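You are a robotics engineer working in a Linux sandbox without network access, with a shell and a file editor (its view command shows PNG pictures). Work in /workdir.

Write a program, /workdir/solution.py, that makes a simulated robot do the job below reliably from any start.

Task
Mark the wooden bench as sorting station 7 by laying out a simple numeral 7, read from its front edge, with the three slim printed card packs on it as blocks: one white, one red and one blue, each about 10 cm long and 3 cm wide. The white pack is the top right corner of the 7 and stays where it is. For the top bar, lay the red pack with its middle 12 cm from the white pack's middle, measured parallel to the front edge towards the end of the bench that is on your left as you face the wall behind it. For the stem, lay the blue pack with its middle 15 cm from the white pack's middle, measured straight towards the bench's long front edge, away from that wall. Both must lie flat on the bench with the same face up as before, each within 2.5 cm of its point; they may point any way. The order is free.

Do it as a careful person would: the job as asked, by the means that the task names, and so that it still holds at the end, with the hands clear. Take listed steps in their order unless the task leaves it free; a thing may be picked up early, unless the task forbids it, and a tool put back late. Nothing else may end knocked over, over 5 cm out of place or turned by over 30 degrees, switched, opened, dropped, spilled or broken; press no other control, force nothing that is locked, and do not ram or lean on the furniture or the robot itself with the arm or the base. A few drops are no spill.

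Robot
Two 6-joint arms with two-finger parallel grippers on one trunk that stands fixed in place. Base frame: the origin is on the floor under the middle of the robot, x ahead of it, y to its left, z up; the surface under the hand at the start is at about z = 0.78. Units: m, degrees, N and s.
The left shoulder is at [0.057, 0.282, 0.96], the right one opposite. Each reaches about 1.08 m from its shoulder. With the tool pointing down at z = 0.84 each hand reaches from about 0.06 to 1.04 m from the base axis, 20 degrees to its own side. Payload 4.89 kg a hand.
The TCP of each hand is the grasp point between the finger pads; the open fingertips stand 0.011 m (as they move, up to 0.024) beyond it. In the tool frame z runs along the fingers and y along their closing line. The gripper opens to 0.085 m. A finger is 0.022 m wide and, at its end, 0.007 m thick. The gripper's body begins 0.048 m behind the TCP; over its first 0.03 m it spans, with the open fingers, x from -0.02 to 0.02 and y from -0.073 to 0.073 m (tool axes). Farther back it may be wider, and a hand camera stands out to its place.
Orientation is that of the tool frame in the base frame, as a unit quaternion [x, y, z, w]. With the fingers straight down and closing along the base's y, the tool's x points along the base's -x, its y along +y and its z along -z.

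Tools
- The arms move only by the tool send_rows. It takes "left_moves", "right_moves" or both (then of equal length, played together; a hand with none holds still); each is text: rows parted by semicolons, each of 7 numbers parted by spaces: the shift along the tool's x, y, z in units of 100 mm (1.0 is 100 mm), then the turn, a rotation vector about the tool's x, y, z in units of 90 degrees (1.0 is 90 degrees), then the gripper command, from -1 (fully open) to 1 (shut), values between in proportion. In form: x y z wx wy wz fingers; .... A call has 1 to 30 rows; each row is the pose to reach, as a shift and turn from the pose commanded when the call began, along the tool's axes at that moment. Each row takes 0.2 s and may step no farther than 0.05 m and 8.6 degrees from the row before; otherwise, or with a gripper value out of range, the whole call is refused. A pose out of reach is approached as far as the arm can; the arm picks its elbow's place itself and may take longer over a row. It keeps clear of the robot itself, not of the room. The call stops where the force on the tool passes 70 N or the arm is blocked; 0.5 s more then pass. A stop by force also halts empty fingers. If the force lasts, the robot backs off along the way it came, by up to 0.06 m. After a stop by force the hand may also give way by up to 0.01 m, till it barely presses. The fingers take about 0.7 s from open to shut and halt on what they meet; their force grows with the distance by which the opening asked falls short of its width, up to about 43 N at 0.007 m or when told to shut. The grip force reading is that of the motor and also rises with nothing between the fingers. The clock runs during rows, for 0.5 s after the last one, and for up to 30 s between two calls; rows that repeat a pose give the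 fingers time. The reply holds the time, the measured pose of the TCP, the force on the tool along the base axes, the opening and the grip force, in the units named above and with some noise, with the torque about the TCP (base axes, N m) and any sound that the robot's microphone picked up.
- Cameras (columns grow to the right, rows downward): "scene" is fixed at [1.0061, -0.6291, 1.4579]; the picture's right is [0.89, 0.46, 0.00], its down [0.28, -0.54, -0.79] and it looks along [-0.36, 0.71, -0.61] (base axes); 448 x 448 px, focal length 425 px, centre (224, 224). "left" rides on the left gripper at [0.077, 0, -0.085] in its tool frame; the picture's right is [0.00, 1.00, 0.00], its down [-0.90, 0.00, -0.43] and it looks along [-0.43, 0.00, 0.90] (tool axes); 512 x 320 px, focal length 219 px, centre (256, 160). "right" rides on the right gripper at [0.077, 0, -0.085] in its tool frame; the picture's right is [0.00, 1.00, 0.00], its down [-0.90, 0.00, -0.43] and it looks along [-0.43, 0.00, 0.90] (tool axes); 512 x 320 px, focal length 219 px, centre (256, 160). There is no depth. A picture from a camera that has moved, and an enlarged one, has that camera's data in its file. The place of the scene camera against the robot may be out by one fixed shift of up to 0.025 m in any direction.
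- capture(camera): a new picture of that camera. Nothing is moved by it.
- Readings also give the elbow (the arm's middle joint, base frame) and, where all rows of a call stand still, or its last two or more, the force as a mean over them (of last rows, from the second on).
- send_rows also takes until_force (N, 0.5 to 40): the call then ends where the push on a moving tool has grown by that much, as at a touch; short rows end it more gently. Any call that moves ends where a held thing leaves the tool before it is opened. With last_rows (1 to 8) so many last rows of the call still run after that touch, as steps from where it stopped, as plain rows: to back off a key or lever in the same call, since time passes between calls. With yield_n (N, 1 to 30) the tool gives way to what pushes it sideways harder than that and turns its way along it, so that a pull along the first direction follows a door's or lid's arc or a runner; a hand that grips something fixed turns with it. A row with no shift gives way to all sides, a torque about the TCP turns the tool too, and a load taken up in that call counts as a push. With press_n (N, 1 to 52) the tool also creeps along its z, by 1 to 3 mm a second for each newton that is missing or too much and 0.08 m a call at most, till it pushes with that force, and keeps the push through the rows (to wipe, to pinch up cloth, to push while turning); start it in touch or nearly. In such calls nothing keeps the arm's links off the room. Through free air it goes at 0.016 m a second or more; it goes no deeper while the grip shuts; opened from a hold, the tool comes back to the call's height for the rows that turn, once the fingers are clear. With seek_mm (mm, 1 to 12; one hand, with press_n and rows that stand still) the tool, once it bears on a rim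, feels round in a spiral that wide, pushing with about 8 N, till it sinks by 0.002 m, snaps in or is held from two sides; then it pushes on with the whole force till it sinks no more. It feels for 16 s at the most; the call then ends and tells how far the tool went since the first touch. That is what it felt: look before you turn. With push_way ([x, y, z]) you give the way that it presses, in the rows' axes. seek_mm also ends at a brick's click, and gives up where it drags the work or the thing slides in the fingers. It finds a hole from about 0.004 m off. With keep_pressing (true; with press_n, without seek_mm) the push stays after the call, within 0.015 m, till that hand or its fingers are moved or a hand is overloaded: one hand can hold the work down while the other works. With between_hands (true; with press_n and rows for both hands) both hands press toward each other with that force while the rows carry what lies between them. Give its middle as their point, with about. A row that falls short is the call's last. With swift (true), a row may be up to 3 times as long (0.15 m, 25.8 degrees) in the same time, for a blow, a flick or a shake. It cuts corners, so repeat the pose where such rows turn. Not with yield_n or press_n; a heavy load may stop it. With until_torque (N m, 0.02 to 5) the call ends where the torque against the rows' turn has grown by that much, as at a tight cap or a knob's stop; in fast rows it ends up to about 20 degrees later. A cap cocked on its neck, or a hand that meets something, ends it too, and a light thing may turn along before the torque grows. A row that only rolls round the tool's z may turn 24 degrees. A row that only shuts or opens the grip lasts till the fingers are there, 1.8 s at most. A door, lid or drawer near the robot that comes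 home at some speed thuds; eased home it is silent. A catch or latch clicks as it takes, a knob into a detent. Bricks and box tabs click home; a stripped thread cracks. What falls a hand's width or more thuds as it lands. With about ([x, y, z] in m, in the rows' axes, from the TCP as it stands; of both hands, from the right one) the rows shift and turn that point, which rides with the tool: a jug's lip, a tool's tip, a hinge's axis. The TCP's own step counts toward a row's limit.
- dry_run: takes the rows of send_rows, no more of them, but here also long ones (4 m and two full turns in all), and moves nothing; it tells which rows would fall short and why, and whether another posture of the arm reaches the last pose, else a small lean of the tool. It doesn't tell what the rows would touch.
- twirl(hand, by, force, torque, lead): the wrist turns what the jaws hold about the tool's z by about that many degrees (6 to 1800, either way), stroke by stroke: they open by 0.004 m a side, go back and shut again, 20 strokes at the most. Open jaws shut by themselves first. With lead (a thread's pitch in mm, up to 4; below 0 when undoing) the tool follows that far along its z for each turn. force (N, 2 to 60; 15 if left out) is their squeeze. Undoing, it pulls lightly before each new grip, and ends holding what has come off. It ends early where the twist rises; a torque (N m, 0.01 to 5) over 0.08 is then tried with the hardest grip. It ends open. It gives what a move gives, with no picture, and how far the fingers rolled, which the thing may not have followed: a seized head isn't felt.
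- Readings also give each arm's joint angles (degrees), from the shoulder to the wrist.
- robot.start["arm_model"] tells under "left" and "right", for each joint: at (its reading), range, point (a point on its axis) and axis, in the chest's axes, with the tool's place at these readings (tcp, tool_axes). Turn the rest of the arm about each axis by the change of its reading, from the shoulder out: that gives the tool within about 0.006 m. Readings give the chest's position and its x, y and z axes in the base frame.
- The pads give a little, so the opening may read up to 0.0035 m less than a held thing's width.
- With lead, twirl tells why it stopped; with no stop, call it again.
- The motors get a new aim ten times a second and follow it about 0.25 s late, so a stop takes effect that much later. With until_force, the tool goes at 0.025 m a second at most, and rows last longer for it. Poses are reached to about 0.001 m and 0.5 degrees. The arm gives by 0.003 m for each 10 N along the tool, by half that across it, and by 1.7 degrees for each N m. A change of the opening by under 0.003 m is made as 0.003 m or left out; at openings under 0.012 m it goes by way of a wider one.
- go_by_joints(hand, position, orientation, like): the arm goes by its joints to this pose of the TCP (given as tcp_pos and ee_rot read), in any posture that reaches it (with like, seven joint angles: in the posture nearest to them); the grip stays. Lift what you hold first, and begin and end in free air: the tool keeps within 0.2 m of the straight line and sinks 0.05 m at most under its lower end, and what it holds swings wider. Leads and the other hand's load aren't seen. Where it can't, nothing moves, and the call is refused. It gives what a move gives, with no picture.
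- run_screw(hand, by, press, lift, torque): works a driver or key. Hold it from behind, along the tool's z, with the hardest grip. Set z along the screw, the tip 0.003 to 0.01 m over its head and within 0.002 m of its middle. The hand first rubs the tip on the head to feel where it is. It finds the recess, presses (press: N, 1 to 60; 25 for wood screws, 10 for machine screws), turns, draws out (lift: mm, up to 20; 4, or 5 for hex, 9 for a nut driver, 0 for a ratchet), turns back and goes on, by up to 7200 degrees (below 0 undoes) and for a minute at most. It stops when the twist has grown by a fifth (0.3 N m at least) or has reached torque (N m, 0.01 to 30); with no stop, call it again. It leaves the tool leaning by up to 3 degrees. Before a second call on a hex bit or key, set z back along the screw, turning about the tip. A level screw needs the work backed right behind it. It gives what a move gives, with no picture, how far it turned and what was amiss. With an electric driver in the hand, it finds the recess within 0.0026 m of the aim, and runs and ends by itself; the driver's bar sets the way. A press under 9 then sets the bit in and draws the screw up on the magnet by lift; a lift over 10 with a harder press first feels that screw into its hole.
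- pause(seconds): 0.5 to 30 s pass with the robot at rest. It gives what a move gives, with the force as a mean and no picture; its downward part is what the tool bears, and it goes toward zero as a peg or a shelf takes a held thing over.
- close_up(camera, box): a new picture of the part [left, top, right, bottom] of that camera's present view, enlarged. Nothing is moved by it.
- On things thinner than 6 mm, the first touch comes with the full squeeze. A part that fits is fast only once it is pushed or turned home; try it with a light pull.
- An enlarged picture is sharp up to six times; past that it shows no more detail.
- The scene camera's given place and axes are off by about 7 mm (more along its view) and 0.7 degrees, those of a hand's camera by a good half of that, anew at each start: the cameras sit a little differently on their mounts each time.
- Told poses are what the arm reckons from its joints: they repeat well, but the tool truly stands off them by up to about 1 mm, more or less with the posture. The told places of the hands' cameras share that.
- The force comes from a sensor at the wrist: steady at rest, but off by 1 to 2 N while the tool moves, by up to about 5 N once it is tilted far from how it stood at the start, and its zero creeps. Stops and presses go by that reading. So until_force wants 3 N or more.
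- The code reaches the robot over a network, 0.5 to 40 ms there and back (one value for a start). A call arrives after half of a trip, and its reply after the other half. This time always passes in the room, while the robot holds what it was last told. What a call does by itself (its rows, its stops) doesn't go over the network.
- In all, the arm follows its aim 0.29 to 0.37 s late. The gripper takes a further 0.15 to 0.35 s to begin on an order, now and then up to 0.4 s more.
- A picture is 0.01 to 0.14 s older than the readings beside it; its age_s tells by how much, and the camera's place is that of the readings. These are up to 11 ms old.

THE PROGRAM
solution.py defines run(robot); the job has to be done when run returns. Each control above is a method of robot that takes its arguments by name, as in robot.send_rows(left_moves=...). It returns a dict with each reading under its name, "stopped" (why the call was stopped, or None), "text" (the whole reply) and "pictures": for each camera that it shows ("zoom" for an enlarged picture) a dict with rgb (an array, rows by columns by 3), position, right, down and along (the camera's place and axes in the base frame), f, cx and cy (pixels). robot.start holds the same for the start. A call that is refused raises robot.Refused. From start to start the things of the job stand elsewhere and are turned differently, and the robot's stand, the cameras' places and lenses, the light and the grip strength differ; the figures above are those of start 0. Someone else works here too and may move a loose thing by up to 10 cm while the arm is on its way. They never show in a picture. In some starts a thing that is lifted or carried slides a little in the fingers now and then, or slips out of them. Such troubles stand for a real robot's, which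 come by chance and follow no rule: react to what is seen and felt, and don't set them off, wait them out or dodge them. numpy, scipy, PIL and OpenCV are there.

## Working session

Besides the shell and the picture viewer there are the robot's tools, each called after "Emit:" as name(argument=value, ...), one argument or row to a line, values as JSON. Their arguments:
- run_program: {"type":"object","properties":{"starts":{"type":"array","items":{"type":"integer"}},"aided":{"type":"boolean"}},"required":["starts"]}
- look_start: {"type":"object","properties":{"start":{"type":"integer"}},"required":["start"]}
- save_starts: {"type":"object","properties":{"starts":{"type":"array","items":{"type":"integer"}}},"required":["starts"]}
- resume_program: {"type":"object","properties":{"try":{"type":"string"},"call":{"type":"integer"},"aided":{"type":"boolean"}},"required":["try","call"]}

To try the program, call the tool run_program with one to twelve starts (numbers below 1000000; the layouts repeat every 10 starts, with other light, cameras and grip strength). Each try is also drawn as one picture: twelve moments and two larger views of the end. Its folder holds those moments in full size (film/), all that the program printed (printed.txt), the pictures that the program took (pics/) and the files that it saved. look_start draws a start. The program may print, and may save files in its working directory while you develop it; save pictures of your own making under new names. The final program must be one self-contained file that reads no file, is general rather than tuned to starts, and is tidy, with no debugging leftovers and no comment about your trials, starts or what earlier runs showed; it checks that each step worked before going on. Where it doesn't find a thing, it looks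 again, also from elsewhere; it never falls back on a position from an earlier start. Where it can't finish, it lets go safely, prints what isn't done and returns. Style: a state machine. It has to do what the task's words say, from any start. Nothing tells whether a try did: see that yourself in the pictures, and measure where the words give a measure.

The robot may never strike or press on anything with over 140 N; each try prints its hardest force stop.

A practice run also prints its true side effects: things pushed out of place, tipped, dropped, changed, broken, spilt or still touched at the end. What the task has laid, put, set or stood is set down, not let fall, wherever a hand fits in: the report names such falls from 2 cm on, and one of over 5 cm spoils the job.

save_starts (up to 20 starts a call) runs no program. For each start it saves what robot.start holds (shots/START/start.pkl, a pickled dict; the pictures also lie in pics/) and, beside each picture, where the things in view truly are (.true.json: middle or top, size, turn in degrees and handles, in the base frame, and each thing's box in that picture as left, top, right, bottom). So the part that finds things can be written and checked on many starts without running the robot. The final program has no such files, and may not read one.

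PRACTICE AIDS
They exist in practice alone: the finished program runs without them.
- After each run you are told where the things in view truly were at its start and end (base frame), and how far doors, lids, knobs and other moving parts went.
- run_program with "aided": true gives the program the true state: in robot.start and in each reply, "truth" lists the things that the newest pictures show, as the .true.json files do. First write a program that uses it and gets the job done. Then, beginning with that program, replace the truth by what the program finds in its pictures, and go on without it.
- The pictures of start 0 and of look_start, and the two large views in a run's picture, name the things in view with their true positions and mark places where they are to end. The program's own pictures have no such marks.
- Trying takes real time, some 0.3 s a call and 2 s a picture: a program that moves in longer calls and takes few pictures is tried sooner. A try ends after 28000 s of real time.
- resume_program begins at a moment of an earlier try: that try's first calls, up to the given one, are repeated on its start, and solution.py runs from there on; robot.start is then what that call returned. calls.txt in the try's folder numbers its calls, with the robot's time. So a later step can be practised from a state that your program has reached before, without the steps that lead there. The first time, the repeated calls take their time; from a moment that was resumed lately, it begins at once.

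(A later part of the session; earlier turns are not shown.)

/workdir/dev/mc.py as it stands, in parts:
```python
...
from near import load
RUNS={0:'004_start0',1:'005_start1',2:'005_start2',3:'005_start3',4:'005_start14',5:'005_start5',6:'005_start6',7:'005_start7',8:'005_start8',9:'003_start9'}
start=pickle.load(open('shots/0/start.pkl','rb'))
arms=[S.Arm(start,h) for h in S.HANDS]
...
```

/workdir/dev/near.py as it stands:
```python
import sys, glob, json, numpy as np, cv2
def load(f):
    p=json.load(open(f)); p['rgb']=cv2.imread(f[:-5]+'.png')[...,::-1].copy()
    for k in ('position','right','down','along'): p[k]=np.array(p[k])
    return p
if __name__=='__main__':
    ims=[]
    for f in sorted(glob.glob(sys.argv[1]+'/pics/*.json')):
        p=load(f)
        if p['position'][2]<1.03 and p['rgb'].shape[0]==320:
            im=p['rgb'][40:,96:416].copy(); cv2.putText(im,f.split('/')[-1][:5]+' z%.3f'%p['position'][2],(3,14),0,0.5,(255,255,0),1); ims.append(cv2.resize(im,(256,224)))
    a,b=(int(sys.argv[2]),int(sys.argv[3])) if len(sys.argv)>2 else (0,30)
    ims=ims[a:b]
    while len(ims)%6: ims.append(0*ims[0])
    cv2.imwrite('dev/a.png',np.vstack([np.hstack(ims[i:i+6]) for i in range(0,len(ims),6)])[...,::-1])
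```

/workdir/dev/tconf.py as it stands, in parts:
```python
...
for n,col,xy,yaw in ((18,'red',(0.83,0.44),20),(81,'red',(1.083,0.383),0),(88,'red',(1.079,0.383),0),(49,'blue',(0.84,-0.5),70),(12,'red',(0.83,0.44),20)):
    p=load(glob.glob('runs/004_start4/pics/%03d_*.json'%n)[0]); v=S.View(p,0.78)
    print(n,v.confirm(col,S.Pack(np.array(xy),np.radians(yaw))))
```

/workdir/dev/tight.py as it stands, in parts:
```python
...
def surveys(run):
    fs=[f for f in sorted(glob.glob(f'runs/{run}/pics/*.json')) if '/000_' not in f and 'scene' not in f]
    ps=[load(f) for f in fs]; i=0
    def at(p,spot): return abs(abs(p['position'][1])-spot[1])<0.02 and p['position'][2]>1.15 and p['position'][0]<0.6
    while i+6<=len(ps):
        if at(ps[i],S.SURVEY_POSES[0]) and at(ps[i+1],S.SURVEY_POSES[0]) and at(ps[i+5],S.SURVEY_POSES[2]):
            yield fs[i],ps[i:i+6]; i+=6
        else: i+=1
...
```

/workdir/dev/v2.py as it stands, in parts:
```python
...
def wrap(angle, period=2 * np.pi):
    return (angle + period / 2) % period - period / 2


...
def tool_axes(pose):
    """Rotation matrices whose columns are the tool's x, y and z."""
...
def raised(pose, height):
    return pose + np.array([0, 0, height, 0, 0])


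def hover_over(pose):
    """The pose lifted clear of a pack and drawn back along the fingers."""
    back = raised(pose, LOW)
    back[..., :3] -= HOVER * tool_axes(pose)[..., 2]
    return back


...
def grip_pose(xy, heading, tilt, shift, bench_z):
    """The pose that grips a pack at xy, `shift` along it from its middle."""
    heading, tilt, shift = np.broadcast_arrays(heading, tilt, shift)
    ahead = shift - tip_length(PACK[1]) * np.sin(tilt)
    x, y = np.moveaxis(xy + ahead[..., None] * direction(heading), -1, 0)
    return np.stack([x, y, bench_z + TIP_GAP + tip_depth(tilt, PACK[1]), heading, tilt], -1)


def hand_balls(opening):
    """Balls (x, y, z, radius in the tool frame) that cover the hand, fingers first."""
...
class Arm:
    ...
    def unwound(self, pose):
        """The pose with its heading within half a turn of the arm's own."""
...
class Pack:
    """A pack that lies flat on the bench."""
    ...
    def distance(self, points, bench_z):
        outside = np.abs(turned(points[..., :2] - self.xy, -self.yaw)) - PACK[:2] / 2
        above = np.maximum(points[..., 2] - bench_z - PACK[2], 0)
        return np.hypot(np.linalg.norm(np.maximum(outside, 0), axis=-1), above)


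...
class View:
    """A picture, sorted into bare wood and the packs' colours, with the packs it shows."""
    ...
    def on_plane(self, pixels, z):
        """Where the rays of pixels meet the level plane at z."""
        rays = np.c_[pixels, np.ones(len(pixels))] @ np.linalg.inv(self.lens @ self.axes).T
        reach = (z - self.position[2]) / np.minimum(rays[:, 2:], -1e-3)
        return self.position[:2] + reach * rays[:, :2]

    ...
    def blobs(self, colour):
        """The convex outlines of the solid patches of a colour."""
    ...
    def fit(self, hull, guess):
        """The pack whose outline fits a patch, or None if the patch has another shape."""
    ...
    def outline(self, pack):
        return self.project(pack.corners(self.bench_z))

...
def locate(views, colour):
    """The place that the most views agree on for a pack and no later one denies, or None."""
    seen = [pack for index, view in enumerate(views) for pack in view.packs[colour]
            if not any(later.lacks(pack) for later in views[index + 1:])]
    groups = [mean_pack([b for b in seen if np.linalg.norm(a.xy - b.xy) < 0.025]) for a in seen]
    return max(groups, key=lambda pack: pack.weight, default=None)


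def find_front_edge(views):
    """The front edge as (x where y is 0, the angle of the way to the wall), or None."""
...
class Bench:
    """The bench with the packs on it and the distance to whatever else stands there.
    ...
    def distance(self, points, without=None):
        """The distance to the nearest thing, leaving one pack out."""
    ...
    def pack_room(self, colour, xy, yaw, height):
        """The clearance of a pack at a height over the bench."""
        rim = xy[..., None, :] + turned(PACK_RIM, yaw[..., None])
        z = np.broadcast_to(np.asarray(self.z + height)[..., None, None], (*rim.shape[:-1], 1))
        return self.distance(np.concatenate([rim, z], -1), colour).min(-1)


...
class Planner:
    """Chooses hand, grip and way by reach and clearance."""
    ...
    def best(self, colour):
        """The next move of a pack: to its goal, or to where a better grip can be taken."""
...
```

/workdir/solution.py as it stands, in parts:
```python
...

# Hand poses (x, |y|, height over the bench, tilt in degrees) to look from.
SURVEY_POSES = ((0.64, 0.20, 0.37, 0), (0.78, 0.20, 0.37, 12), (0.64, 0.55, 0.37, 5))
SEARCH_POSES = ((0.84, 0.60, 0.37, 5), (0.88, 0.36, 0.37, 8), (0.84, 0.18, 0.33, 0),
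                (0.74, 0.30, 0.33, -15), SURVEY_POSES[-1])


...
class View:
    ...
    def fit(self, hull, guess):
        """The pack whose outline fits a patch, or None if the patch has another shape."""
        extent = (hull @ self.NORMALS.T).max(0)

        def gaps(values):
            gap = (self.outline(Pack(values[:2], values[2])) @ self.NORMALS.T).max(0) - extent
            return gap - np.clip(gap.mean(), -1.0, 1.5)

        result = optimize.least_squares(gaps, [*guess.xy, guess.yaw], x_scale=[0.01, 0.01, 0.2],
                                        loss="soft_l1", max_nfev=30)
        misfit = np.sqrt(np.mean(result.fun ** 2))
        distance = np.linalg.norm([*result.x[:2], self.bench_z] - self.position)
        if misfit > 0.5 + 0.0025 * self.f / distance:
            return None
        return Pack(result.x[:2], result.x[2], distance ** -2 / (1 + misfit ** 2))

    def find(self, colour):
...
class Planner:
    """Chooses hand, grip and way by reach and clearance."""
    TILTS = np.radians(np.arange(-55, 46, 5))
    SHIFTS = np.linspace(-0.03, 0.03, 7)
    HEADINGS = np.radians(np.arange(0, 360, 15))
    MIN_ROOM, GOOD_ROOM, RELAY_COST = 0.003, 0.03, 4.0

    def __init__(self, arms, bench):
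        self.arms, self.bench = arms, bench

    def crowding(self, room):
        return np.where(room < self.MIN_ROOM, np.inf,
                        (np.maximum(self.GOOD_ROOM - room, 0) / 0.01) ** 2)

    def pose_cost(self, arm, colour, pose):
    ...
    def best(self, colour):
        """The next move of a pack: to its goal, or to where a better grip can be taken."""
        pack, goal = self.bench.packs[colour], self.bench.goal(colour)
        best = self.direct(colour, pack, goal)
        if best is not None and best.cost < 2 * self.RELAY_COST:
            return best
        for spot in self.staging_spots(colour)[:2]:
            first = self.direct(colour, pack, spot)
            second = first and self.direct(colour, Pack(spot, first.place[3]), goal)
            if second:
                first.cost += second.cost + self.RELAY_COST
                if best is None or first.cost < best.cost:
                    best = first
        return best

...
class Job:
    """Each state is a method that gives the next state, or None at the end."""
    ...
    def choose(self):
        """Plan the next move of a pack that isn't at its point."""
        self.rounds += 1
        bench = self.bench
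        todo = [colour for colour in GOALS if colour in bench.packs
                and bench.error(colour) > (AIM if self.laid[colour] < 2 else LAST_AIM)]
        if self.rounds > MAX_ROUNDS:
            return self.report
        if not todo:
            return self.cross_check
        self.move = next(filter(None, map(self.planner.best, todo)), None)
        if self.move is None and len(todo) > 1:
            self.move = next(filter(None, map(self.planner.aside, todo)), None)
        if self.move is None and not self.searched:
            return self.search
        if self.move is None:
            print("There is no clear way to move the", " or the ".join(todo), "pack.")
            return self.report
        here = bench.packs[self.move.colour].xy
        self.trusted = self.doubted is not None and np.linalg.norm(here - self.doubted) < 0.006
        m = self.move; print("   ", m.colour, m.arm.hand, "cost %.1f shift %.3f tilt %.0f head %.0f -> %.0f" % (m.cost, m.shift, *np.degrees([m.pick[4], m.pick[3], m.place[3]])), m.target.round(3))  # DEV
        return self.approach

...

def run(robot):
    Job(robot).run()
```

```bash
cd /workdir && cat > dev/tight2.py <<'EOF'
import sys; sys.path.insert(0,'dev')
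from tight import *
ims=[]
for run,k in (('006_start24',0),('006_start24',2),('004_start4',0),('005_start14',0)):
    f,ps=list(surveys(run))[k]
    views=[S.View(p,0.78) for p in ps]
    packs={c:S.locate(views,c) for c in S.COLOURS}
    b=S.Bench(views,packs,S.find_front_edge(views),0.78); p=packs['blue']; arm=arms[1]
    for tilt,shift in ((-10,-0.01),(0,-0.01),(-15,-0.02)):
        pick=arm.unwound(S.grip_pose(p.xy,S.wrap(p.yaw,np.pi),np.radians(tilt),shift,0.78)); hover=S.hover_over(pick)
        way=np.stack([pick,S.raised(pick,S.CARRY),(S.raised(pick,S.LOW)+hover)/2,hover],-2)
        balls=S.hand_balls(0.056); pts=way[:,None,:3]+balls[:,:3]@np.swapaxes(S.tool_axes(way),-1,-2)
        room=b.distance(pts,'blue')-balls[:,3]
        print(run,k,tilt,shift,[(int(r.argmin()),round(r.min(),4)) for r in room])
    h=(b.field==0).sum(0)
    i0,j0=((np.array([0.80,-0.66])-b.ORIGIN)/b.CELL).astype(int)
    if k==0 and run=='006_start24':
      for i in range(i0,i0+36): print('%.3f'%(b.ORIGIN[0]+i*b.CELL),''.join(('B' if p.distance(np.array([*(b.ORIGIN+b.CELL*np.array([i,j])),0.78]),0.78)==0 else '.') if h[i,j]==0 else '0123456789abcdefghijklmnopqrstuvwxyz'[h[i,j]] for j in range(j0,j0+56)))
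EOF
python3 dev/tight2.py
```

```text
006_start24 0 -10 -0.01 [(7, np.float64(-0.0046)), (5, np.float64(0.0051)), (1, np.float64(0.0078)), (1, np.float64(0.0186))]
006_start24 0 0 -0.01 [(9, np.float64(-0.0052)), (7, np.float64(-0.0011)), (7, np.float64(0.0059)), (3, np.float64(0.0163))]
006_start24 0 -15 -0.02 [(7, np.float64(0.0006)), (7, np.float64(0.0015)), (1, np.float64(0.0121)), (1, np.float64(0.0203))]
0.800 ........................................................
0.805 ........................................................
0.810 ........................................................
0.815 .........................B..............................
0.820 .........................BBBB...........................
0.825 ........................BBBBBBB.........................
0.830 ........................BBBBBBBBBB......................
0.835 .......................BBBBBBBBBBBBB....................
0.840 .......................BBBBBBBBBBBBBBBB.................
0.845 ........................BBBBBBBBBBBBBBBBBB..............
0.850 ..........................BBBBBBBBBBBBBBBBB.............
0.855 .............................BBBBBBBBBBBBB..............
0.860 ................................BBBBBBBBBB..............
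0.865 ..................................BBBBBBBB..............
0.870 .....................................BBBB...............
0.875 334455667788999aabbbbbbb................B...............
0.880 344555667788899aaaaaaaaaa...............................
0.885 34aaaaaaa788999aaaaaaaaaa.......7...........5...........
0.890 3999999677889999999999999.......234a799aaa6654..........
0.895 3899999677889999999999998.......3346899aa98554..........
0.900 7888556677888888888888888.......3345899aa99543..........
0.905 7788556677888888888888887.......33558999998443..........
0.910 7745556677777777777777777.......23448899988443..........
0.915 3744556677777777777777776.......33338888884433..........
0.920 3445566666666666666666666.......2333678873332...........
0.925 3445556666666666666666665.......122267772222............
0.930 3445555555555555555555555.......12222651111.............
0.935 3444544444444444444444444........11.....................
0.940 3444444444444444444444444...............................
0.945 3333333333333333333333333...............................
0.950 3333333333333333333333332...............................
0.955 222222222222222222222222................................
0.960 222222222222222222222222................................
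0.965 1111111111111111111111..................................
0.970 ........................................................
0.975 ........................................................
006_start24 2 -10 -0.01 [(9, np.float64(0.0032)), (7, np.float64(0.0062)), (7, np.float64(0.0117)), (1, np.float64(0.0185))]
006_start24 2 0 -0.01 [(9, np.float64(-0.0053)), (7, np.float64(-0.0013)), (7, np.float64(0.0059)), (3, np.float64(0.0161))]
006_start24 2 -15 -0.02 [(7, np.float64(0.0013)), (7, np.float64(0.0014)), (7, np.float64(0.0128)), (1, np.float64(0.0202))]
004_start4 0 -10 -0.01 [(9, np.float64(0.0017)), (7, np.float64(0.0062)), (7, np.float64(0.0104)), (1, np.float64(0.0167))]
004_start4 0 0 -0.01 [(9, np.float64(-0.0039)), (7, np.float64(0.0005)), (7, np.float64(0.0069)), (3, np.float64(0.0181))]
004_start4 0 -15 -0.02 [(7, np.float64(0.0029)), (7, np.float64(0.0029)), (7, np.float64(0.0119)), (1, np.float64(0.0182))]
005_start14 0 -10 -0.01 [(11, np.float64(-0.0005)), (7, np.float64(0.0078)), (7, np.float64(0.0099)), (1, np.float64(0.0161))]
005_start14 0 0 -0.01 [(9, np.float64(-0.0042)), (7, np.float64(0.0001)), (7, np.float64(0.0066)), (3, np.float64(0.0178))]
005_start14 0 -15 -0.02 [(11, np.float64(-0.002)), (7, np.float64(0.0026)), (7, np.float64(0.0122)), (1, np.float64(0.0186))]
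```

```bash
cd /workdir && cat > dev/env2.py <<'EOF'
import sys; sys.path.insert(0,'dev')
from mc import *
from multiprocessing import Pool
fs=[f for f in sorted(glob.glob('runs/006_start24/pics/*.json')) if 48<=int(f.split('/')[-1][:3])<=72]
xs=np.arange(0.80,1.0,0.01); ys=np.arange(-0.36,-0.70,-0.01)
for n in (6,16):
    views=[S.View(load(f),0.78) for f in fs[:n]]
    base={c:S.locate(views,c) for c in S.COLOURS}
    b=S.Bench(views,dict(base),S.find_front_edge(views),0.78)
    def cell(a):
        x,y=a; c='blue'; b.packs=dict(base)
        p=S.Pack(np.array([x,y]),base[c].yaw)
        if b.pack_room(c,p.xy,np.array(p.yaw),0.0)<0.004: return '#'
        b.packs[c]=p
        m=S.Planner(arms,b).best(c)
        return 'X' if m is None else '.' if m.cost<8 else 'o' if m.cost<11 else 'O'
    with Pool(2) as P:
        for x in xs[::-1]:
            print('%.2f'%x,''.join(P.map(cell,[(x,y) for y in ys])),flush=True)
    h=(b.field==0).sum(0)
    i0,j0=((np.array([0.86,-0.66])-b.ORIGIN)/b.CELL).astype(int)
    if n==16:
      for i in range(i0,i0+24): print('%.3f'%(b.ORIGIN[0]+i*b.CELL),''.join('.123456789abcdefghijklmnopqrstuvwxyz'[h[i,j]] for j in range(j0,j0+56)))
EOF
OMP_NUM_THREADS=1 timeout 570 python3 dev/env2.py
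```

```text
0.99 .oooooooOOOOOOOX##################
0.98 ..ooooooOOOOOOO###################
0.97 ...oo.oooO#XXXO###################
0.96 ....o#############################
0.95 ....o#############################
0.94 ....##############################
0.93 ....##############################
0.92 ...###############################
0.91 ...###############################
0.90 ...###############################
0.89 ....##############################
0.88 ......o###########################
0.87 ......oOO#########################
0.86 ......oOOXX#######################
0.85 ......oOOOOOOOOOOOXX##############
0.84 ......ooOOOOOOOOOOOXXX############
0.83 .......ooooooooOOOOOOOOOOOOOooo...
0.82 ..............oooOOOOOOOOoooo.....
0.81 ................oooooooooo........
0.80 ..................................
0.99 oooo.oooOOOOOOOX#############XX###
0.98 ..ooo.ooOOOOOOO###################
0.97 ...oo..ooOOXXXO###################
0.96 ....oo#####XXX####################
0.95 ....o#######XX####################
0.94 ....##############################
0.93 ....##############################
0.92 ...###############################
0.91 ...###############################
0.90 ...###############################
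0.89 ....##############################
0.88 ......o###########################
0.87 ......oOO#########################
0.86 ......oOOXXO######################
0.85 ......oOOOOOOOoooOOXXX############
0.84 ......ooOOoooooooOOOXXXX##########
0.83 .......ooooo...ooOOOOOOOOOOOooo...
0.82 ................ooOOOOOOOoooo.....
0.81 .................ooooooooo........
0.80 ..................................
0.860 ........................................................
0.865 ........................................................
0.870 ................abb.....................................
0.875 334555667788999aabbbbba.................................
0.880 34445566778899aa9aaaaaa6................................
0.885 344455667788999a9aaaaaa72...............................
0.890 3445556677878899999999972........34479aaa.664...........
0.895 3445555676879899999999963.......234589aaa98553..........
0.900 3445465667778888888888863.......3345899aa98543..........
0.905 3344555667778888888888863.......23548999998443..........
0.910 3344455667777777777777762.......34448899988433..........
0.915 3344555667777777777777772.......23333888883332..........
0.920 3344555666666666666666662........333367722222...........
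0.925 3344555666666666666666663........22222521111............
0.930 3344555555555555555555553...............................
0.935 3344555555555555555554553...............................
0.940 3344444444444444444444443...............................
0.945 3333333333333333333333332...............................
0.950 333333333333333333333333................................
0.955 222222222222222222222222................................
0.960 11111111111111111111111.................................
0.965 ........................................................
0.970 ........................................................
0.975 ........................................................
```

```bash
cd /workdir && cp solution.py dev/v3.py && python3 - <<'EOF'
s=open('solution.py').read()
def rep(a,b):
    global s
    assert s.count(a)==1,a
    s=s.replace(a,b)
rep('''# Hand poses (x, |y|, height over the bench, tilt in degrees) to look from.
''','''# Hand poses (x, |y|, height over the bench, tilt in degrees) to look from.
# The low ones, in front of the bench, show how tall the things on it are.
''')
rep('''                (0.74, 0.30, 0.33, -15), SURVEY_POSES[-1])
''','''                (0.74, 0.30, 0.33, -15), (0.52, 0.30, 0.18, 25), (0.52, 0.55, 0.18, 25),
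                SURVEY_POSES[-1])
''')
rep('''        distance = np.linalg.norm([*result.x[:2], self.bench_z] - self.position)
        if misfit > 0.5 + 0.0025 * self.f / distance:
            return None
        return Pack(result.x[:2], result.x[2], distance ** -2 / (1 + misfit ** 2))
''','''        sight = [*result.x[:2], self.bench_z] - self.position
        distance = np.linalg.norm(sight)
        if misfit > 0.5 + 0.0025 * self.f / distance:
            return None
        return Pack(result.x[:2], result.x[2], (sight[2] / distance ** 2) ** 2 / (1 + misfit ** 2))
''')
rep('''    MIN_ROOM, GOOD_ROOM, RELAY_COST = 0.003, 0.03, 4.0
''','''    MIN_ROOM, GOOD_ROOM = 0.003, 0.03
    RELAY_COST, EASY_COST = 4.0, 8.0
''')
rep('''best.cost < 2 * self.RELAY_COST:''','''best.cost < self.EASY_COST:''')
rep('''        if self.move is None and not self.searched:
''','''        if not self.searched and (self.move is None or self.move.cost > Planner.EASY_COST):
''')
open('solution.py','w').write(s)
EOF
cat > dev/acc.py <<'EOF'
import sys,re,importlib; sys.path.insert(0,'dev')
from tight import *
import v3
TRUE={0:((0.854,-0.09),(0.96,0.337),(0.661,-0.2)),1:((0.983,0.023),(0.995,0.374),(0.667,-0.24)),2:((0.957,-0.106),(0.819,0.343),(0.796,-0.551)),
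3:((1.048,-0.026),(1.081,0.348),(0.844,-0.29)),4:((1.074,0.257),(0.83,0.44),(0.84,-0.5)),5:((0.847,0.202),(0.893,0.418),(0.729,-0.066)),
6:((0.98,-0.001),(0.977,0.289),(0.773,-0.187)),7:((0.879,0.123),(0.85,0.36),(0.901,-0.023)),8:((0.967,-0.082),(1.035,0.238),(0.781,-0.195)),9:((0.917,0.162),(1.084,0.52),(0.93,-0.216))}
if __name__=='__main__':
  res={'old':[],'new':[]}
  for d in sorted(glob.glob('runs/00[3-9]_start*')):
    run=d[5:]; k=int(run.split('start')[1])%10
    sv=next(surveys(run),None)
    if sv is None: continue
    for name,M in (('old',v3),('new',S)):
        views=[M.View(p,0.78) for p in sv[1]]
        res[name].append([M.locate(views,c).xy-t for c,t in zip(M.COLOURS,TRUE[k])])
  for name,e in res.items():
    e=np.array(e)*1000; n=np.linalg.norm(e,axis=-1); print(name,len(e),'mean',n.mean(0).round(1),'max',n.max(0).round(1),'bias',e.mean((0,1)).round(1))
EOF
python3 dev/acc.py
```

```text
old 23 mean [5.  4.7 4.8] max [ 9.1 11.5 12.9] bias [ 2.6 -1.3]
new 23 mean [4.9 4.8 4.8] max [ 9.4 11.4 12.7] bias [ 2.6 -1.4]
```

Emit:
run_program(
  starts=[34,44],
)

```text
start 34: the program ran to its end; ended at 164 s after 138 calls; force stops 0; side effects: none; picture: runs/007_start34/film.png
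truly, at the start (base frame, m): pack of hair pins middle [0.83, 0.44, 0.788], turned -160.0 degrees; sorting bench middle [0.965, 0.05, 0.39], turned 180.0 degrees; pack of cotton buds middle [0.84, -0.5, 0.788], turned -110.0 degrees; pack of emery boards middle [1.074, 0.257, 0.788], turned -90.0 degrees
truly, at the end (base frame, m): pack of hair pins middle [1.076, 0.379, 0.788], turned -180.0 degrees; sorting bench middle [0.965, 0.05, 0.39], turned 180.0 degrees; pack of cotton buds middle [0.929, 0.261, 0.788], turned -135.0 degrees; pack of emery boards middle [1.074, 0.257, 0.788], turned -90.0 degrees; rubber stamp middle [0.9, -0.47, 0.819], turned -90.0 degrees
truly, parts that move: flip lid turns from 0 (shut) to 165 (open) degrees: 0 at the start, 0 to 0 on the way, 0 at the end; ticket printer switch slides from 0 (shut) to 14 (open) mm: 0 at the start, 0 to 0 on the way, 0 at the end; price checker switch slides from 0 (shut) to 14 (open) mm: 0 at the start, 0 to 0 on the way, 0 at the end; ink pad lid turns from 0 (shut) to 178 (open) degrees: 178 at the start, 178 to 178 on the way, 178 at the end; print key slides from 0 (shut) to 4 (open) mm: -0 at the start, -0 to -0 on the way, -0 at the end
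 9.9 s] descend
    confirm 0.0013 0.0001 0.2
    felt 0.7802
    confirm 0.0001 0.0000 0.4
[  15.9 s] grasp
    grip 0.0312 20.0
[  18.2 s] carry
[  22.8 s] set_down
    down 0.0002
[  26.7 s] release
[  28.4 s] back_out
[  30.4 s] withdraw
[  34.1 s] survey
    {'white': ([1.0766, 0.258], -88.8), 'red': ([1.08, 0.3817], 0.3), 'blue': ([0.8367, -0.5051], 69.5)} [ 0.5606 -0.0055]
[  41.3 s] choose
[  41.3 s] search
    {'white': ([1.0773, 0.2556], -89.9), 'red': ([1.0796, 0.3785], -0.1), 'blue': ([0.8359, -0.5045], 69.7)} [ 0.5606 -0.0055]
[  56.3 s] choose
    blue right cost 7.1 shift 0.000 tilt -10 head 70 -> 60 [ 0.75  -0.051]
[  56.3 s] approach
    confirm 0.0008 0.0054 0.8
[  60.7 s] descend
    confirm 0.0018 0.0056 0.8
    felt 0.7802
The blue pack is not where it was.
[  66.9 s] back_out
[  68.9 s] withdraw
[  72.4 s] survey
    {'white': ([1.077, 0.258], -89.6), 'red': ([1.0803, 0.3814], -0.0), 'blue': ([0.8365, -0.5053], 69.6)} [ 0.5606 -0.0055]
[  79.6 s] choose
[  79.6 s] search
    {'white': ([1.0773, 0.256], 89.8), 'red': ([1.0797, 0.3786], -0.3), 'blue': ([0.8358, -0.5045], 69.9)} [ 0.5606 -0.0055]
[  94.9 s] choose
    blue right cost 6.7 shift 0.000 tilt -10 head 70 -> 60 [ 0.75  -0.051]
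[  94.9 s] approach
    confirm 0.0013 0.0057 0.6
[  99.2 s] descend
    confirm 0.0022 0.0054 0.5
    felt 0.7802
    confirm 0.0017 0.0058 0.0
[ 105.6 s] grasp
    grip 0.0312 21.4
[ 107.3 s] carry
A move was stopped: stopped in row 21 (right hand): the held thing left the tool; the commanded pose is now the measured one
The pack slipped out.
[ 113.3 s] release
[ 114.3 s] back_out
[ 116.3 s] withdraw
[ 119.4 s] survey
    {'white': ([1.0773, 0.2577], -89.2), 'red': ([1.0803, 0.3813], 0.3), 'blue': ([0.7534, -0.0846], 60.8)} [ 0.5606 -0.0055]
[ 126.6 s] choose
    blue left cost 0.9 shift 0.000 tilt 5 head 61 -> 45 [0.927 0.259]
[ 126.6 s] approach
    confirm 0.0027 0.0030 0.0
[ 132.0 s] descend
    confirm 0.0037 0.0026 0.0
    felt 0.7802
    confirm 0.0041 0.0026 0.2
[ 138.1 s] grasp
    grip 0.0312 21.2
[ 139.7 s] carry
[ 145.4 s] set_down
    down -0.0001
[ 149.4 s] release
[ 151.0 s] back_out
[ 153.1 s] withdraw
[ 156.1 s] survey
    {'white': ([1.0776, 0.2579], -89.3), 'red': ([1.0804, 0.3818], 0.3), 'blue': ([0.9306, 0.2632], 45.4)} [ 0.5606 -0.0055]
[ 163.3 s] choose
[ 163.3 s] cross_check
    cross red [0.0036]
    cross blue [0.0073]
[ 163.3 s] report
Done: the red pack lies 4 mm from its point.
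Done: the blue pack lies 5 mm from its point.

start 44: the program ran to its end; ended at 133 s after 100 calls; force stops 0; side effects: none; picture: runs/007_start44/film.png
truly, at the start (base frame, m): pack of hair pins middle [0.83, 0.44, 0.788], turned -160.0 degrees; sorting bench middle [0.965, 0.05, 0.39], turned 180.0 degrees; pack of cotton buds middle [0.84, -0.5, 0.788], turned -110.0 degrees; pack of emery boards middle [1.074, 0.257, 0.788], turned -90.0 degrees; lab beaker middle [1.045, 0.575, 0.827], turned 180.0 degrees
truly, at the end (base frame, m): pack of hair pins middle [1.078, 0.378, 0.788], turned -180.0 degrees; sorting bench middle [0.965, 0.05, 0.39], turned 180.0 degrees; pack of cotton buds middle [0.936, 0.258, 0.788], turned -150.0 degrees; pack of emery boards middle [1.074, 0.257, 0.788], turned -90.0 degrees; rubber stamp middle [0.9, -0.47, 0.819], turned -90.0 degrees
truly, parts that move: flip lid turns from 0 (shut) to 165 (open) degrees: 0 at the start, 0 to 0 on the way, 0 at the end; ticket printer switch slides from 0 (shut) to 14 (open) mm: 0 at the start, 0 to 0 on the way, 0 at the end; price checker switch slides from 0 (shut) to 14 (open) mm: 0 at the start, 0 to 0 on the way, 0 at the end; ink pad lid turns from 0 (shut) to 178 (open) degrees: 178 at the start, 178 to 178 on the way, 178 at the end; print key slides from 0 (shut) to 4 (open) mm: -0 at the start, -0 to -0 on the way, -0 at the end
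[   0.0 s] survey
    {'white': ([1.0844, 0.2577], 88.9), 'red': ([0.8359, 0.4431], 19.1), 'blue': ([0.8397, -0.5006], 69.1)} [ 0.5666 -0.0017]
[   7.1 s] choose
    red left cost 2.3 shift 0.000 tilt 35 head 19 -> -0 [1.085 0.378]
[   7.1 s] approach
    confirm 0.0053 0.0008 0.6
[  10.5 s] descend
    confirm 0.0059 0.0008 0.7
    felt 0.7801
    confirm 0.0044 0.0016 0.3
[  16.7 s] grasp
    grip 0.0316 17.3
[  18.6 s] carry
[  23.4 s] set_down
    down -0.0002
[  27.5 s] release
[  29.0 s] back_out
[  31.1 s] withdraw
[  34.8 s] survey
    {'white': ([1.0839, 0.2576], 89.6), 'red': ([1.0894, 0.379], 0.2), 'blue': ([0.8396, -0.5011], 68.7)} [ 0.5666 -0.0017]
[  42.3 s] choose
[  42.3 s] search
    {'white': ([1.0817, 0.2554], 89.3), 'red': ([1.0873, 0.3767], 0.1), 'blue': ([0.8405, -0.5012], 69.1)} [ 0.5666 -0.0017]
[  57.7 s] choose
    blue right cost 7.1 shift 0.000 tilt -5 head 69 -> 60 [ 0.757 -0.   ]
[  57.7 s] approach
    confirm 0.0003 0.0025 0.9
[  61.9 s] descend
    confirm 0.0006 0.0023 0.7
    felt 0.7797
    confirm 0.0004 0.0025 0.6
[  68.1 s] grasp
    grip 0.0312 17.6
[  70.5 s] carry
[  77.3 s] set_down
    down -0.0005
[  81.3 s] release
[  83.1 s] back_out
[  85.2 s] withdraw
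[  88.3 s] survey
    {'white': ([1.0853, 0.258], 89.4), 'red': ([1.0904, 0.3791], 0.0), 'blue': ([0.7588, -0.0015], 59.4)} [ 0.5666 -0.0017]
[  95.8 s] choose
    blue left cost 0.9 shift 0.000 tilt 5 head 59 -> 30 [0.935 0.258]
[  95.8 s] approach
    confirm 0.0029 0.0021 0.2
[ 100.8 s] descend
    confirm 0.0034 0.0019 0.2
    felt 0.7803
    confirm 0.0035 0.0021 0.3
[ 107.2 s] grasp
    grip 0.0316 18.0
[ 109.3 s] carry
[ 114.5 s] set_down
    down -0.0004
[ 118.3 s] release
[ 120.0 s] back_out
[ 122.2 s] withdraw
[ 125.2 s] survey
    {'white': ([1.0843, 0.2575], 89.7), 'red': ([1.0898, 0.3789], 0.1), 'blue': ([0.9423, 0.2592], 30.4)} [ 0.5666 -0.0017]
[ 132.7 s] choose
[ 132.7 s] cross_check
    cross red [0.0075]
    cross blue [0.0138]
[ 132.7 s] report
Done: the red pack lies 6 mm from its point.
Done: the blue pack lies 8 mm from its point.
```

```bash
cd /workdir && python3 dev/near.py runs/007_start34 0 18
```

```text
(no output)
```

View /workdir/dev/a.png

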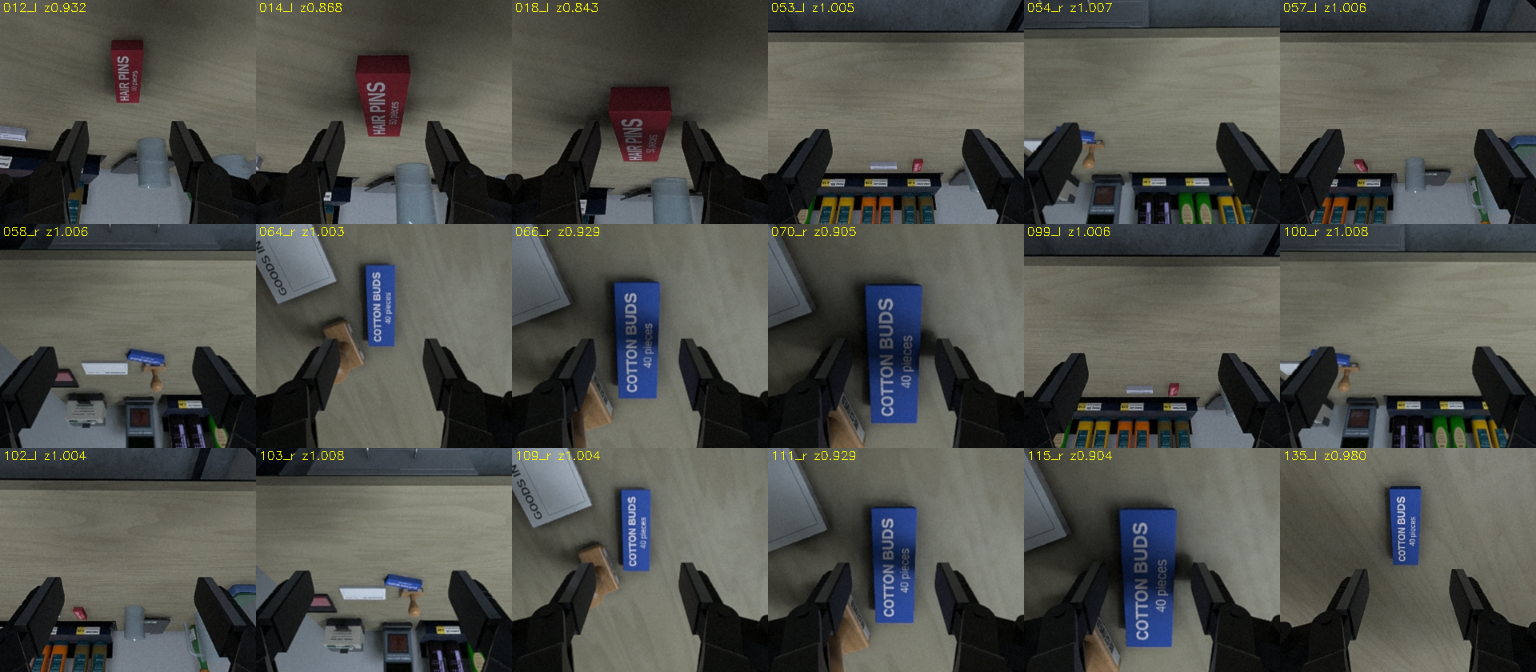

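```bash
cd /workdir && cat dev/tconf.py; python3 - <<'EOF'
import sys; sys.path.insert(0,'dev')
from mc import *
ims=[]
for n in ('070_right','115_right'):
    p=load(f'runs/007_start34/pics/{n}.json'); v=S.View(p,0.7802)
    exp=S.Pack(np.array([0.8359,-0.5045]),np.radians(69.7))
    im=p['rgb'].copy(); im[v.masks['blue']]=(255,255,0)
    for h in v.blobs('blue'):
        cv2.polylines(im,[h],True,(255,0,0),1); print(n,cv2.contourArea(h),v.fit(h,exp))
    ims.append(np.hstack([p['rgb'],im]))
cv2.imwrite('dev/a.png',np.vstack(ims)[...,::-1])
EOF
```

```text
import sys,glob; sys.path.insert(0,'.'); sys.path.insert(0,'dev')
import numpy as np, solution as S
from near import load
for n,col,xy,yaw in ((18,'red',(0.83,0.44),20),(81,'red',(1.083,0.383),0),(88,'red',(1.079,0.383),0),(49,'blue',(0.84,-0.5),70),(12,'red',(0.83,0.44),20)):
    p=load(glob.glob('runs/004_start4/pics/%03d_*.json'%n)[0]); v=S.View(p,0.78)
    print(n,v.confirm(col,S.Pack(np.array(xy),np.radians(yaw))))
070_right 11457.0 None
115_right 11438.5 Pack(xy=array([ 0.84183962, -0.50490908]), yaw=np.float64(1.2193504966020103), weight=np.float64(2.239476262510453))
```

View /workdir/dev/a.png

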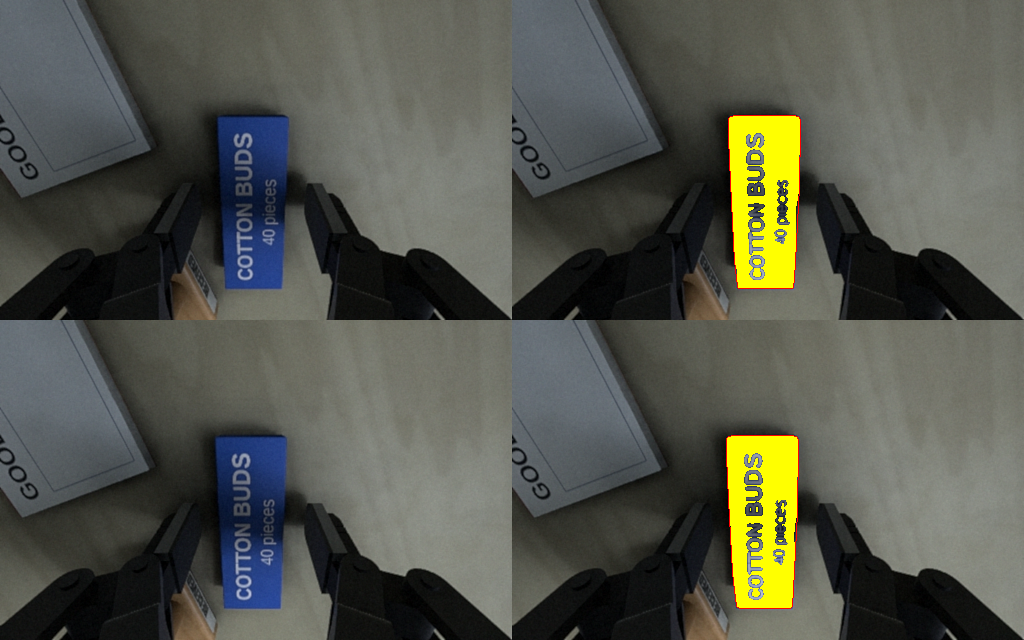

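```bash
cd /workdir && cat > dev/misfit.py <<'EOF'
import sys; sys.path.insert(0,'dev')
from mc import *
from scipy import optimize
rows=[]
for f in sorted(glob.glob('runs/00[4-9]*/pics/*.json')):
    j=__import__('json').load(open(f))
    if j['position'][2]>1.003 or j['position'][0]<0.5: continue
    v=S.View(load(f),0.78); best=None
    for c in ('red','blue'):
        for h in v.blobs(c):
            a=cv2.contourArea(h); m=h.mean(0)
            if abs(m[0]-256)<60 and a>1500 and (best is None or a>best[0]): best=(a,c,h)
    if not best: continue
    a,c,h=best; g=v.on_plane(h,0.788); mid,sides,ang=cv2.minAreaRect(g.astype(np.float32))
    ext=(h@v.NORMALS.T).max(0)
    def gaps(x):
        gap=(v.outline(S.Pack(x[:2],x[2]))@v.NORMALS.T).max(0)-ext
        return gap-np.clip(gap.mean(),-1,1.5)
    r=optimize.least_squares(gaps,[*mid,np.radians(ang+90*(sides[1]>sides[0]))],x_scale=[.01,.01,.2],loss='soft_l1',max_nfev=30)
    d=np.linalg.norm([*r.x[:2],0.78]-v.position); mf=np.sqrt(np.mean(r.fun**2))
    rows.append((mf/(0.5+0.0025*v.f/d),mf,d,r.fun.mean(),f[5:-5]))
rows.sort(reverse=True); print(len(rows))
for r in rows[:22]: print('%.2f mf %.1f d %.3f mean %.1f %s'%r)
EOF
python3 dev/misfit.py
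```

```text
160
6.03 mf 13.3 d 0.320 mean -9.8 005_start3/pics/012_left
5.76 mf 21.7 d 0.167 mean -16.2 004_start4/pics/114_left
5.74 mf 21.3 d 0.170 mean -16.0 004_start4/pics/051_right
5.40 mf 20.1 d 0.170 mean -15.0 004_start4/pics/055_right
4.99 mf 17.4 d 0.184 mean -10.6 004_start4/pics/086_left
4.91 mf 17.1 d 0.183 mean -10.5 004_start4/pics/083_left
4.88 mf 16.7 d 0.187 mean -10.3 004_start4/pics/020_left
4.83 mf 16.5 d 0.188 mean -10.2 004_start4/pics/023_left
3.42 mf 12.8 d 0.168 mean -9.9 004_start0/pics/075_right
3.38 mf 12.6 d 0.169 mean -9.3 004_start0/pics/078_right
2.90 mf 10.6 d 0.173 mean -8.0 004_start0/pics/021_left
2.77 mf 10.2 d 0.172 mean -7.8 004_start0/pics/023_left
1.05 mf 4.7 d 0.137 mean -3.7 007_start34/pics/070_right
0.99 mf 4.5 d 0.137 mean -3.5 007_start34/pics/115_right
0.95 mf 5.9 d 0.095 mean 1.8 005_start8/pics/018_left
0.90 mf 4.1 d 0.136 mean 2.9 004_start0/pics/026_left
0.89 mf 3.2 d 0.177 mean 1.8 006_start27/pics/015_left
0.87 mf 3.9 d 0.136 mean 3.0 005_start7/pics/017_left
0.85 mf 3.7 d 0.140 mean -2.7 004_start4/pics/057_right
0.84 mf 3.8 d 0.137 mean -3.0 005_start6/pics/038_left
0.84 mf 3.8 d 0.136 mean 2.8 004_start0/pics/019_left
0.80 mf 3.7 d 0.133 mean 0.0 006_start25/pics/018_left
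```

```bash
cd /workdir && python3 - <<'EOF'
s=open('solution.py').read()
a='''        if misfit > 0.5 + 0.0025 * self.f / distance:
'''
assert s.count(a)==1
s=s.replace(a,'''        if misfit > 0.5 + (0.0022 + 0.0003 / distance) * self.f / distance:
''')
open('dev/v4.py','w').write(s)
s=s.replace('''def run(robot):
    Job(robot).run()
''','''class Faulty(Job):
    stage = 0
    def look_from(self, spots):
        missing = super().look_from(spots)
        if self.rounds == 0 and spots is SURVEY_POSES:
            self.bench = None
            return ["the white pack"]
        return missing
    def set_down(self):
        self.stage += 1
        if self.stage == 1:
            return self.put_back
        if self.stage == 3:
            self.robot.send_rows(left_moves="9 0 0 0 0 0 0")
        return super().set_down()


def run(robot):
    Faulty(robot).run()
''')
open('solution.py','w').write(s)
EOF
```

```text
(no output)
```

Emit:
run_program(
  starts=[39],
)

```text
start 39: the program ran to its end; ended at 142 s after 106 calls; force stops 0; side effects: none; picture: runs/008_start39/film.png
truly, at the start (base frame, m): pack of hair pins middle [1.084, 0.52, 0.788], turned -160.0 degrees; sorting bench middle [0.965, 0.1, 0.39], turned 180.0 degrees; pack of cotton buds middle [0.93, -0.216, 0.788], turned -110.0 degrees; pack of emery boards middle [0.917, 0.162, 0.788], turned -90.0 degrees
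truly, at the end (base frame, m): pack of hair pins middle [0.917, 0.281, 0.788], turned 180.0 degrees; sorting bench middle [0.965, 0.1, 0.39], turned 180.0 degrees; pack of cotton buds middle [0.771, 0.164, 0.788], turned -119.0 degrees; pack of emery boards middle [0.917, 0.162, 0.788], turned -90.0 degrees
truly, parts that move: ticket printer switch slides from 0 (shut) to 14 (open) mm: 0 at the start, 0 to 0 on the way, 0 at the end; ink pad lid turns from 0 (shut) to 178 (open) degrees: 178 at the start, 178 to 178 on the way, 178 at the end; print key slides from 0 (shut) to 4 (open) mm: -0 at the start, -0 to -0 on the way, -0 at the end; price checker switch slides from 0 (shut) to 14 (open) mm: 0 at the start, 0 to 0 on the way, 0 at the end; kitchen scale tare button slides from 0 (shut) to 2 (open) mm: -0 at the start, -0 to -0 on the way, -0 at the end; flip lid turns from 0 (shut) to 165 (open) degrees: 0 at the start, 0 to 0 on the way, 0 at the end; flip lid turns from 0 (shut) to 165 (open) degrees: 0 at the start, 0 to 0 on the way, 0 at the end; flip lid turns from 0 (shut) to 165 (open) degrees: 0 at the start, 0 to 0 on the way, 0 at the end
[   0.0 s] survey
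    {'white': ([0.9206, 0.1604], -89.4), 'red': ([1.0887, 0.5212], 20.2), 'blue': ([0.9325, -0.2201], 70.8)} [ 0.5669 -0.0011]
[   6.8 s] search
    {'white': ([0.9206, 0.1599], -89.3), 'red': ([1.0884, 0.5204], 20.2), 'blue': ([0.9315, -0.2203], 70.9)} [ 0.5669 -0.0011]
[  22.4 s] choose
    red left cost 2.8 shift -0.010 tilt 35 head 20 -> 0 [0.921 0.28 ]
[  22.4 s] approach
    confirm 0.0012 0.0010 0.1
[  27.3 s] descend
    confirm 0.0557 0.0300 1.5
The red pack is not where it was.
[  28.8 s] back_out
[  30.9 s] withdraw
[  35.1 s] survey
    {'white': ([0.9203, 0.1605], -89.0), 'red': ([1.0065, 0.5296], 20.4), 'blue': ([0.9323, -0.22], 70.5)} [ 0.5669 -0.0011]
[  42.5 s] choose
    red left cost 0.8 shift 0.000 tilt 15 head 20 -> -0 [0.92  0.281]
[  42.5 s] approach
    confirm 0.0016 0.0013 0.5
[  46.8 s] descend
    confirm 0.0020 0.0014 0.4
    felt 0.7802
    confirm 0.0024 0.0010 0.5
[  52.9 s] grasp
    grip 0.0312 17.6
[  54.7 s] carry
[  59.4 s] set_down
[  59.4 s] put_back
[  66.3 s] release
[  68.0 s] back_out
[  70.0 s] withdraw
[  74.3 s] survey
    {'white': ([0.9208, 0.1604], -89.1), 'red': ([1.0083, 0.5291], 20.9), 'blue': ([0.9327, -0.2205], 70.6)} [ 0.5669 -0.0011]
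[  81.7 s] choose
    red left cost 0.9 shift 0.000 tilt 15 head 21 -> -0 [0.921 0.28 ]
[  81.7 s] approach
    confirm 0.0020 0.0012 0.6
[  86.0 s] descend
    confirm 0.0025 0.0012 0.7
    felt 0.7804
    confirm 0.0027 0.0011 0.7
[  92.1 s] grasp
    grip 0.0312 17.7
[  93.8 s] carry
[  98.5 s] set_down
    down -0.0000
[ 102.3 s] release
[ 104.0 s] back_out
[ 106.0 s] withdraw
[ 109.1 s] survey
    {'white': ([0.9201, 0.1604], -89.2), 'red': ([0.9196, 0.2802], 0.2), 'blue': ([0.9321, -0.2204], 70.5)} [ 0.5669 -0.0011]
[ 116.5 s] choose
    blue right cost 0.8 shift 0.000 tilt 10 head 70 -> 60 [0.77  0.161]
[ 116.5 s] approach
    confirm 0.0034 0.0006 0.0
[ 120.9 s] descend
    confirm 0.0034 0.0002 0.2
    felt 0.7801
    confirm 0.0033 0.0001 0.2
[ 126.8 s] grasp
    grip 0.0316 17.7
[ 128.8 s] carry
[ 134.7 s] set_down
A call was refused: row 1 steps farther than a row can; nothing moved
[ 134.7 s] let_go
[ 141.8 s] report
Not done: the red pack could not be confirmed at its point.
Not done: the blue pack could not be confirmed at its point.
```

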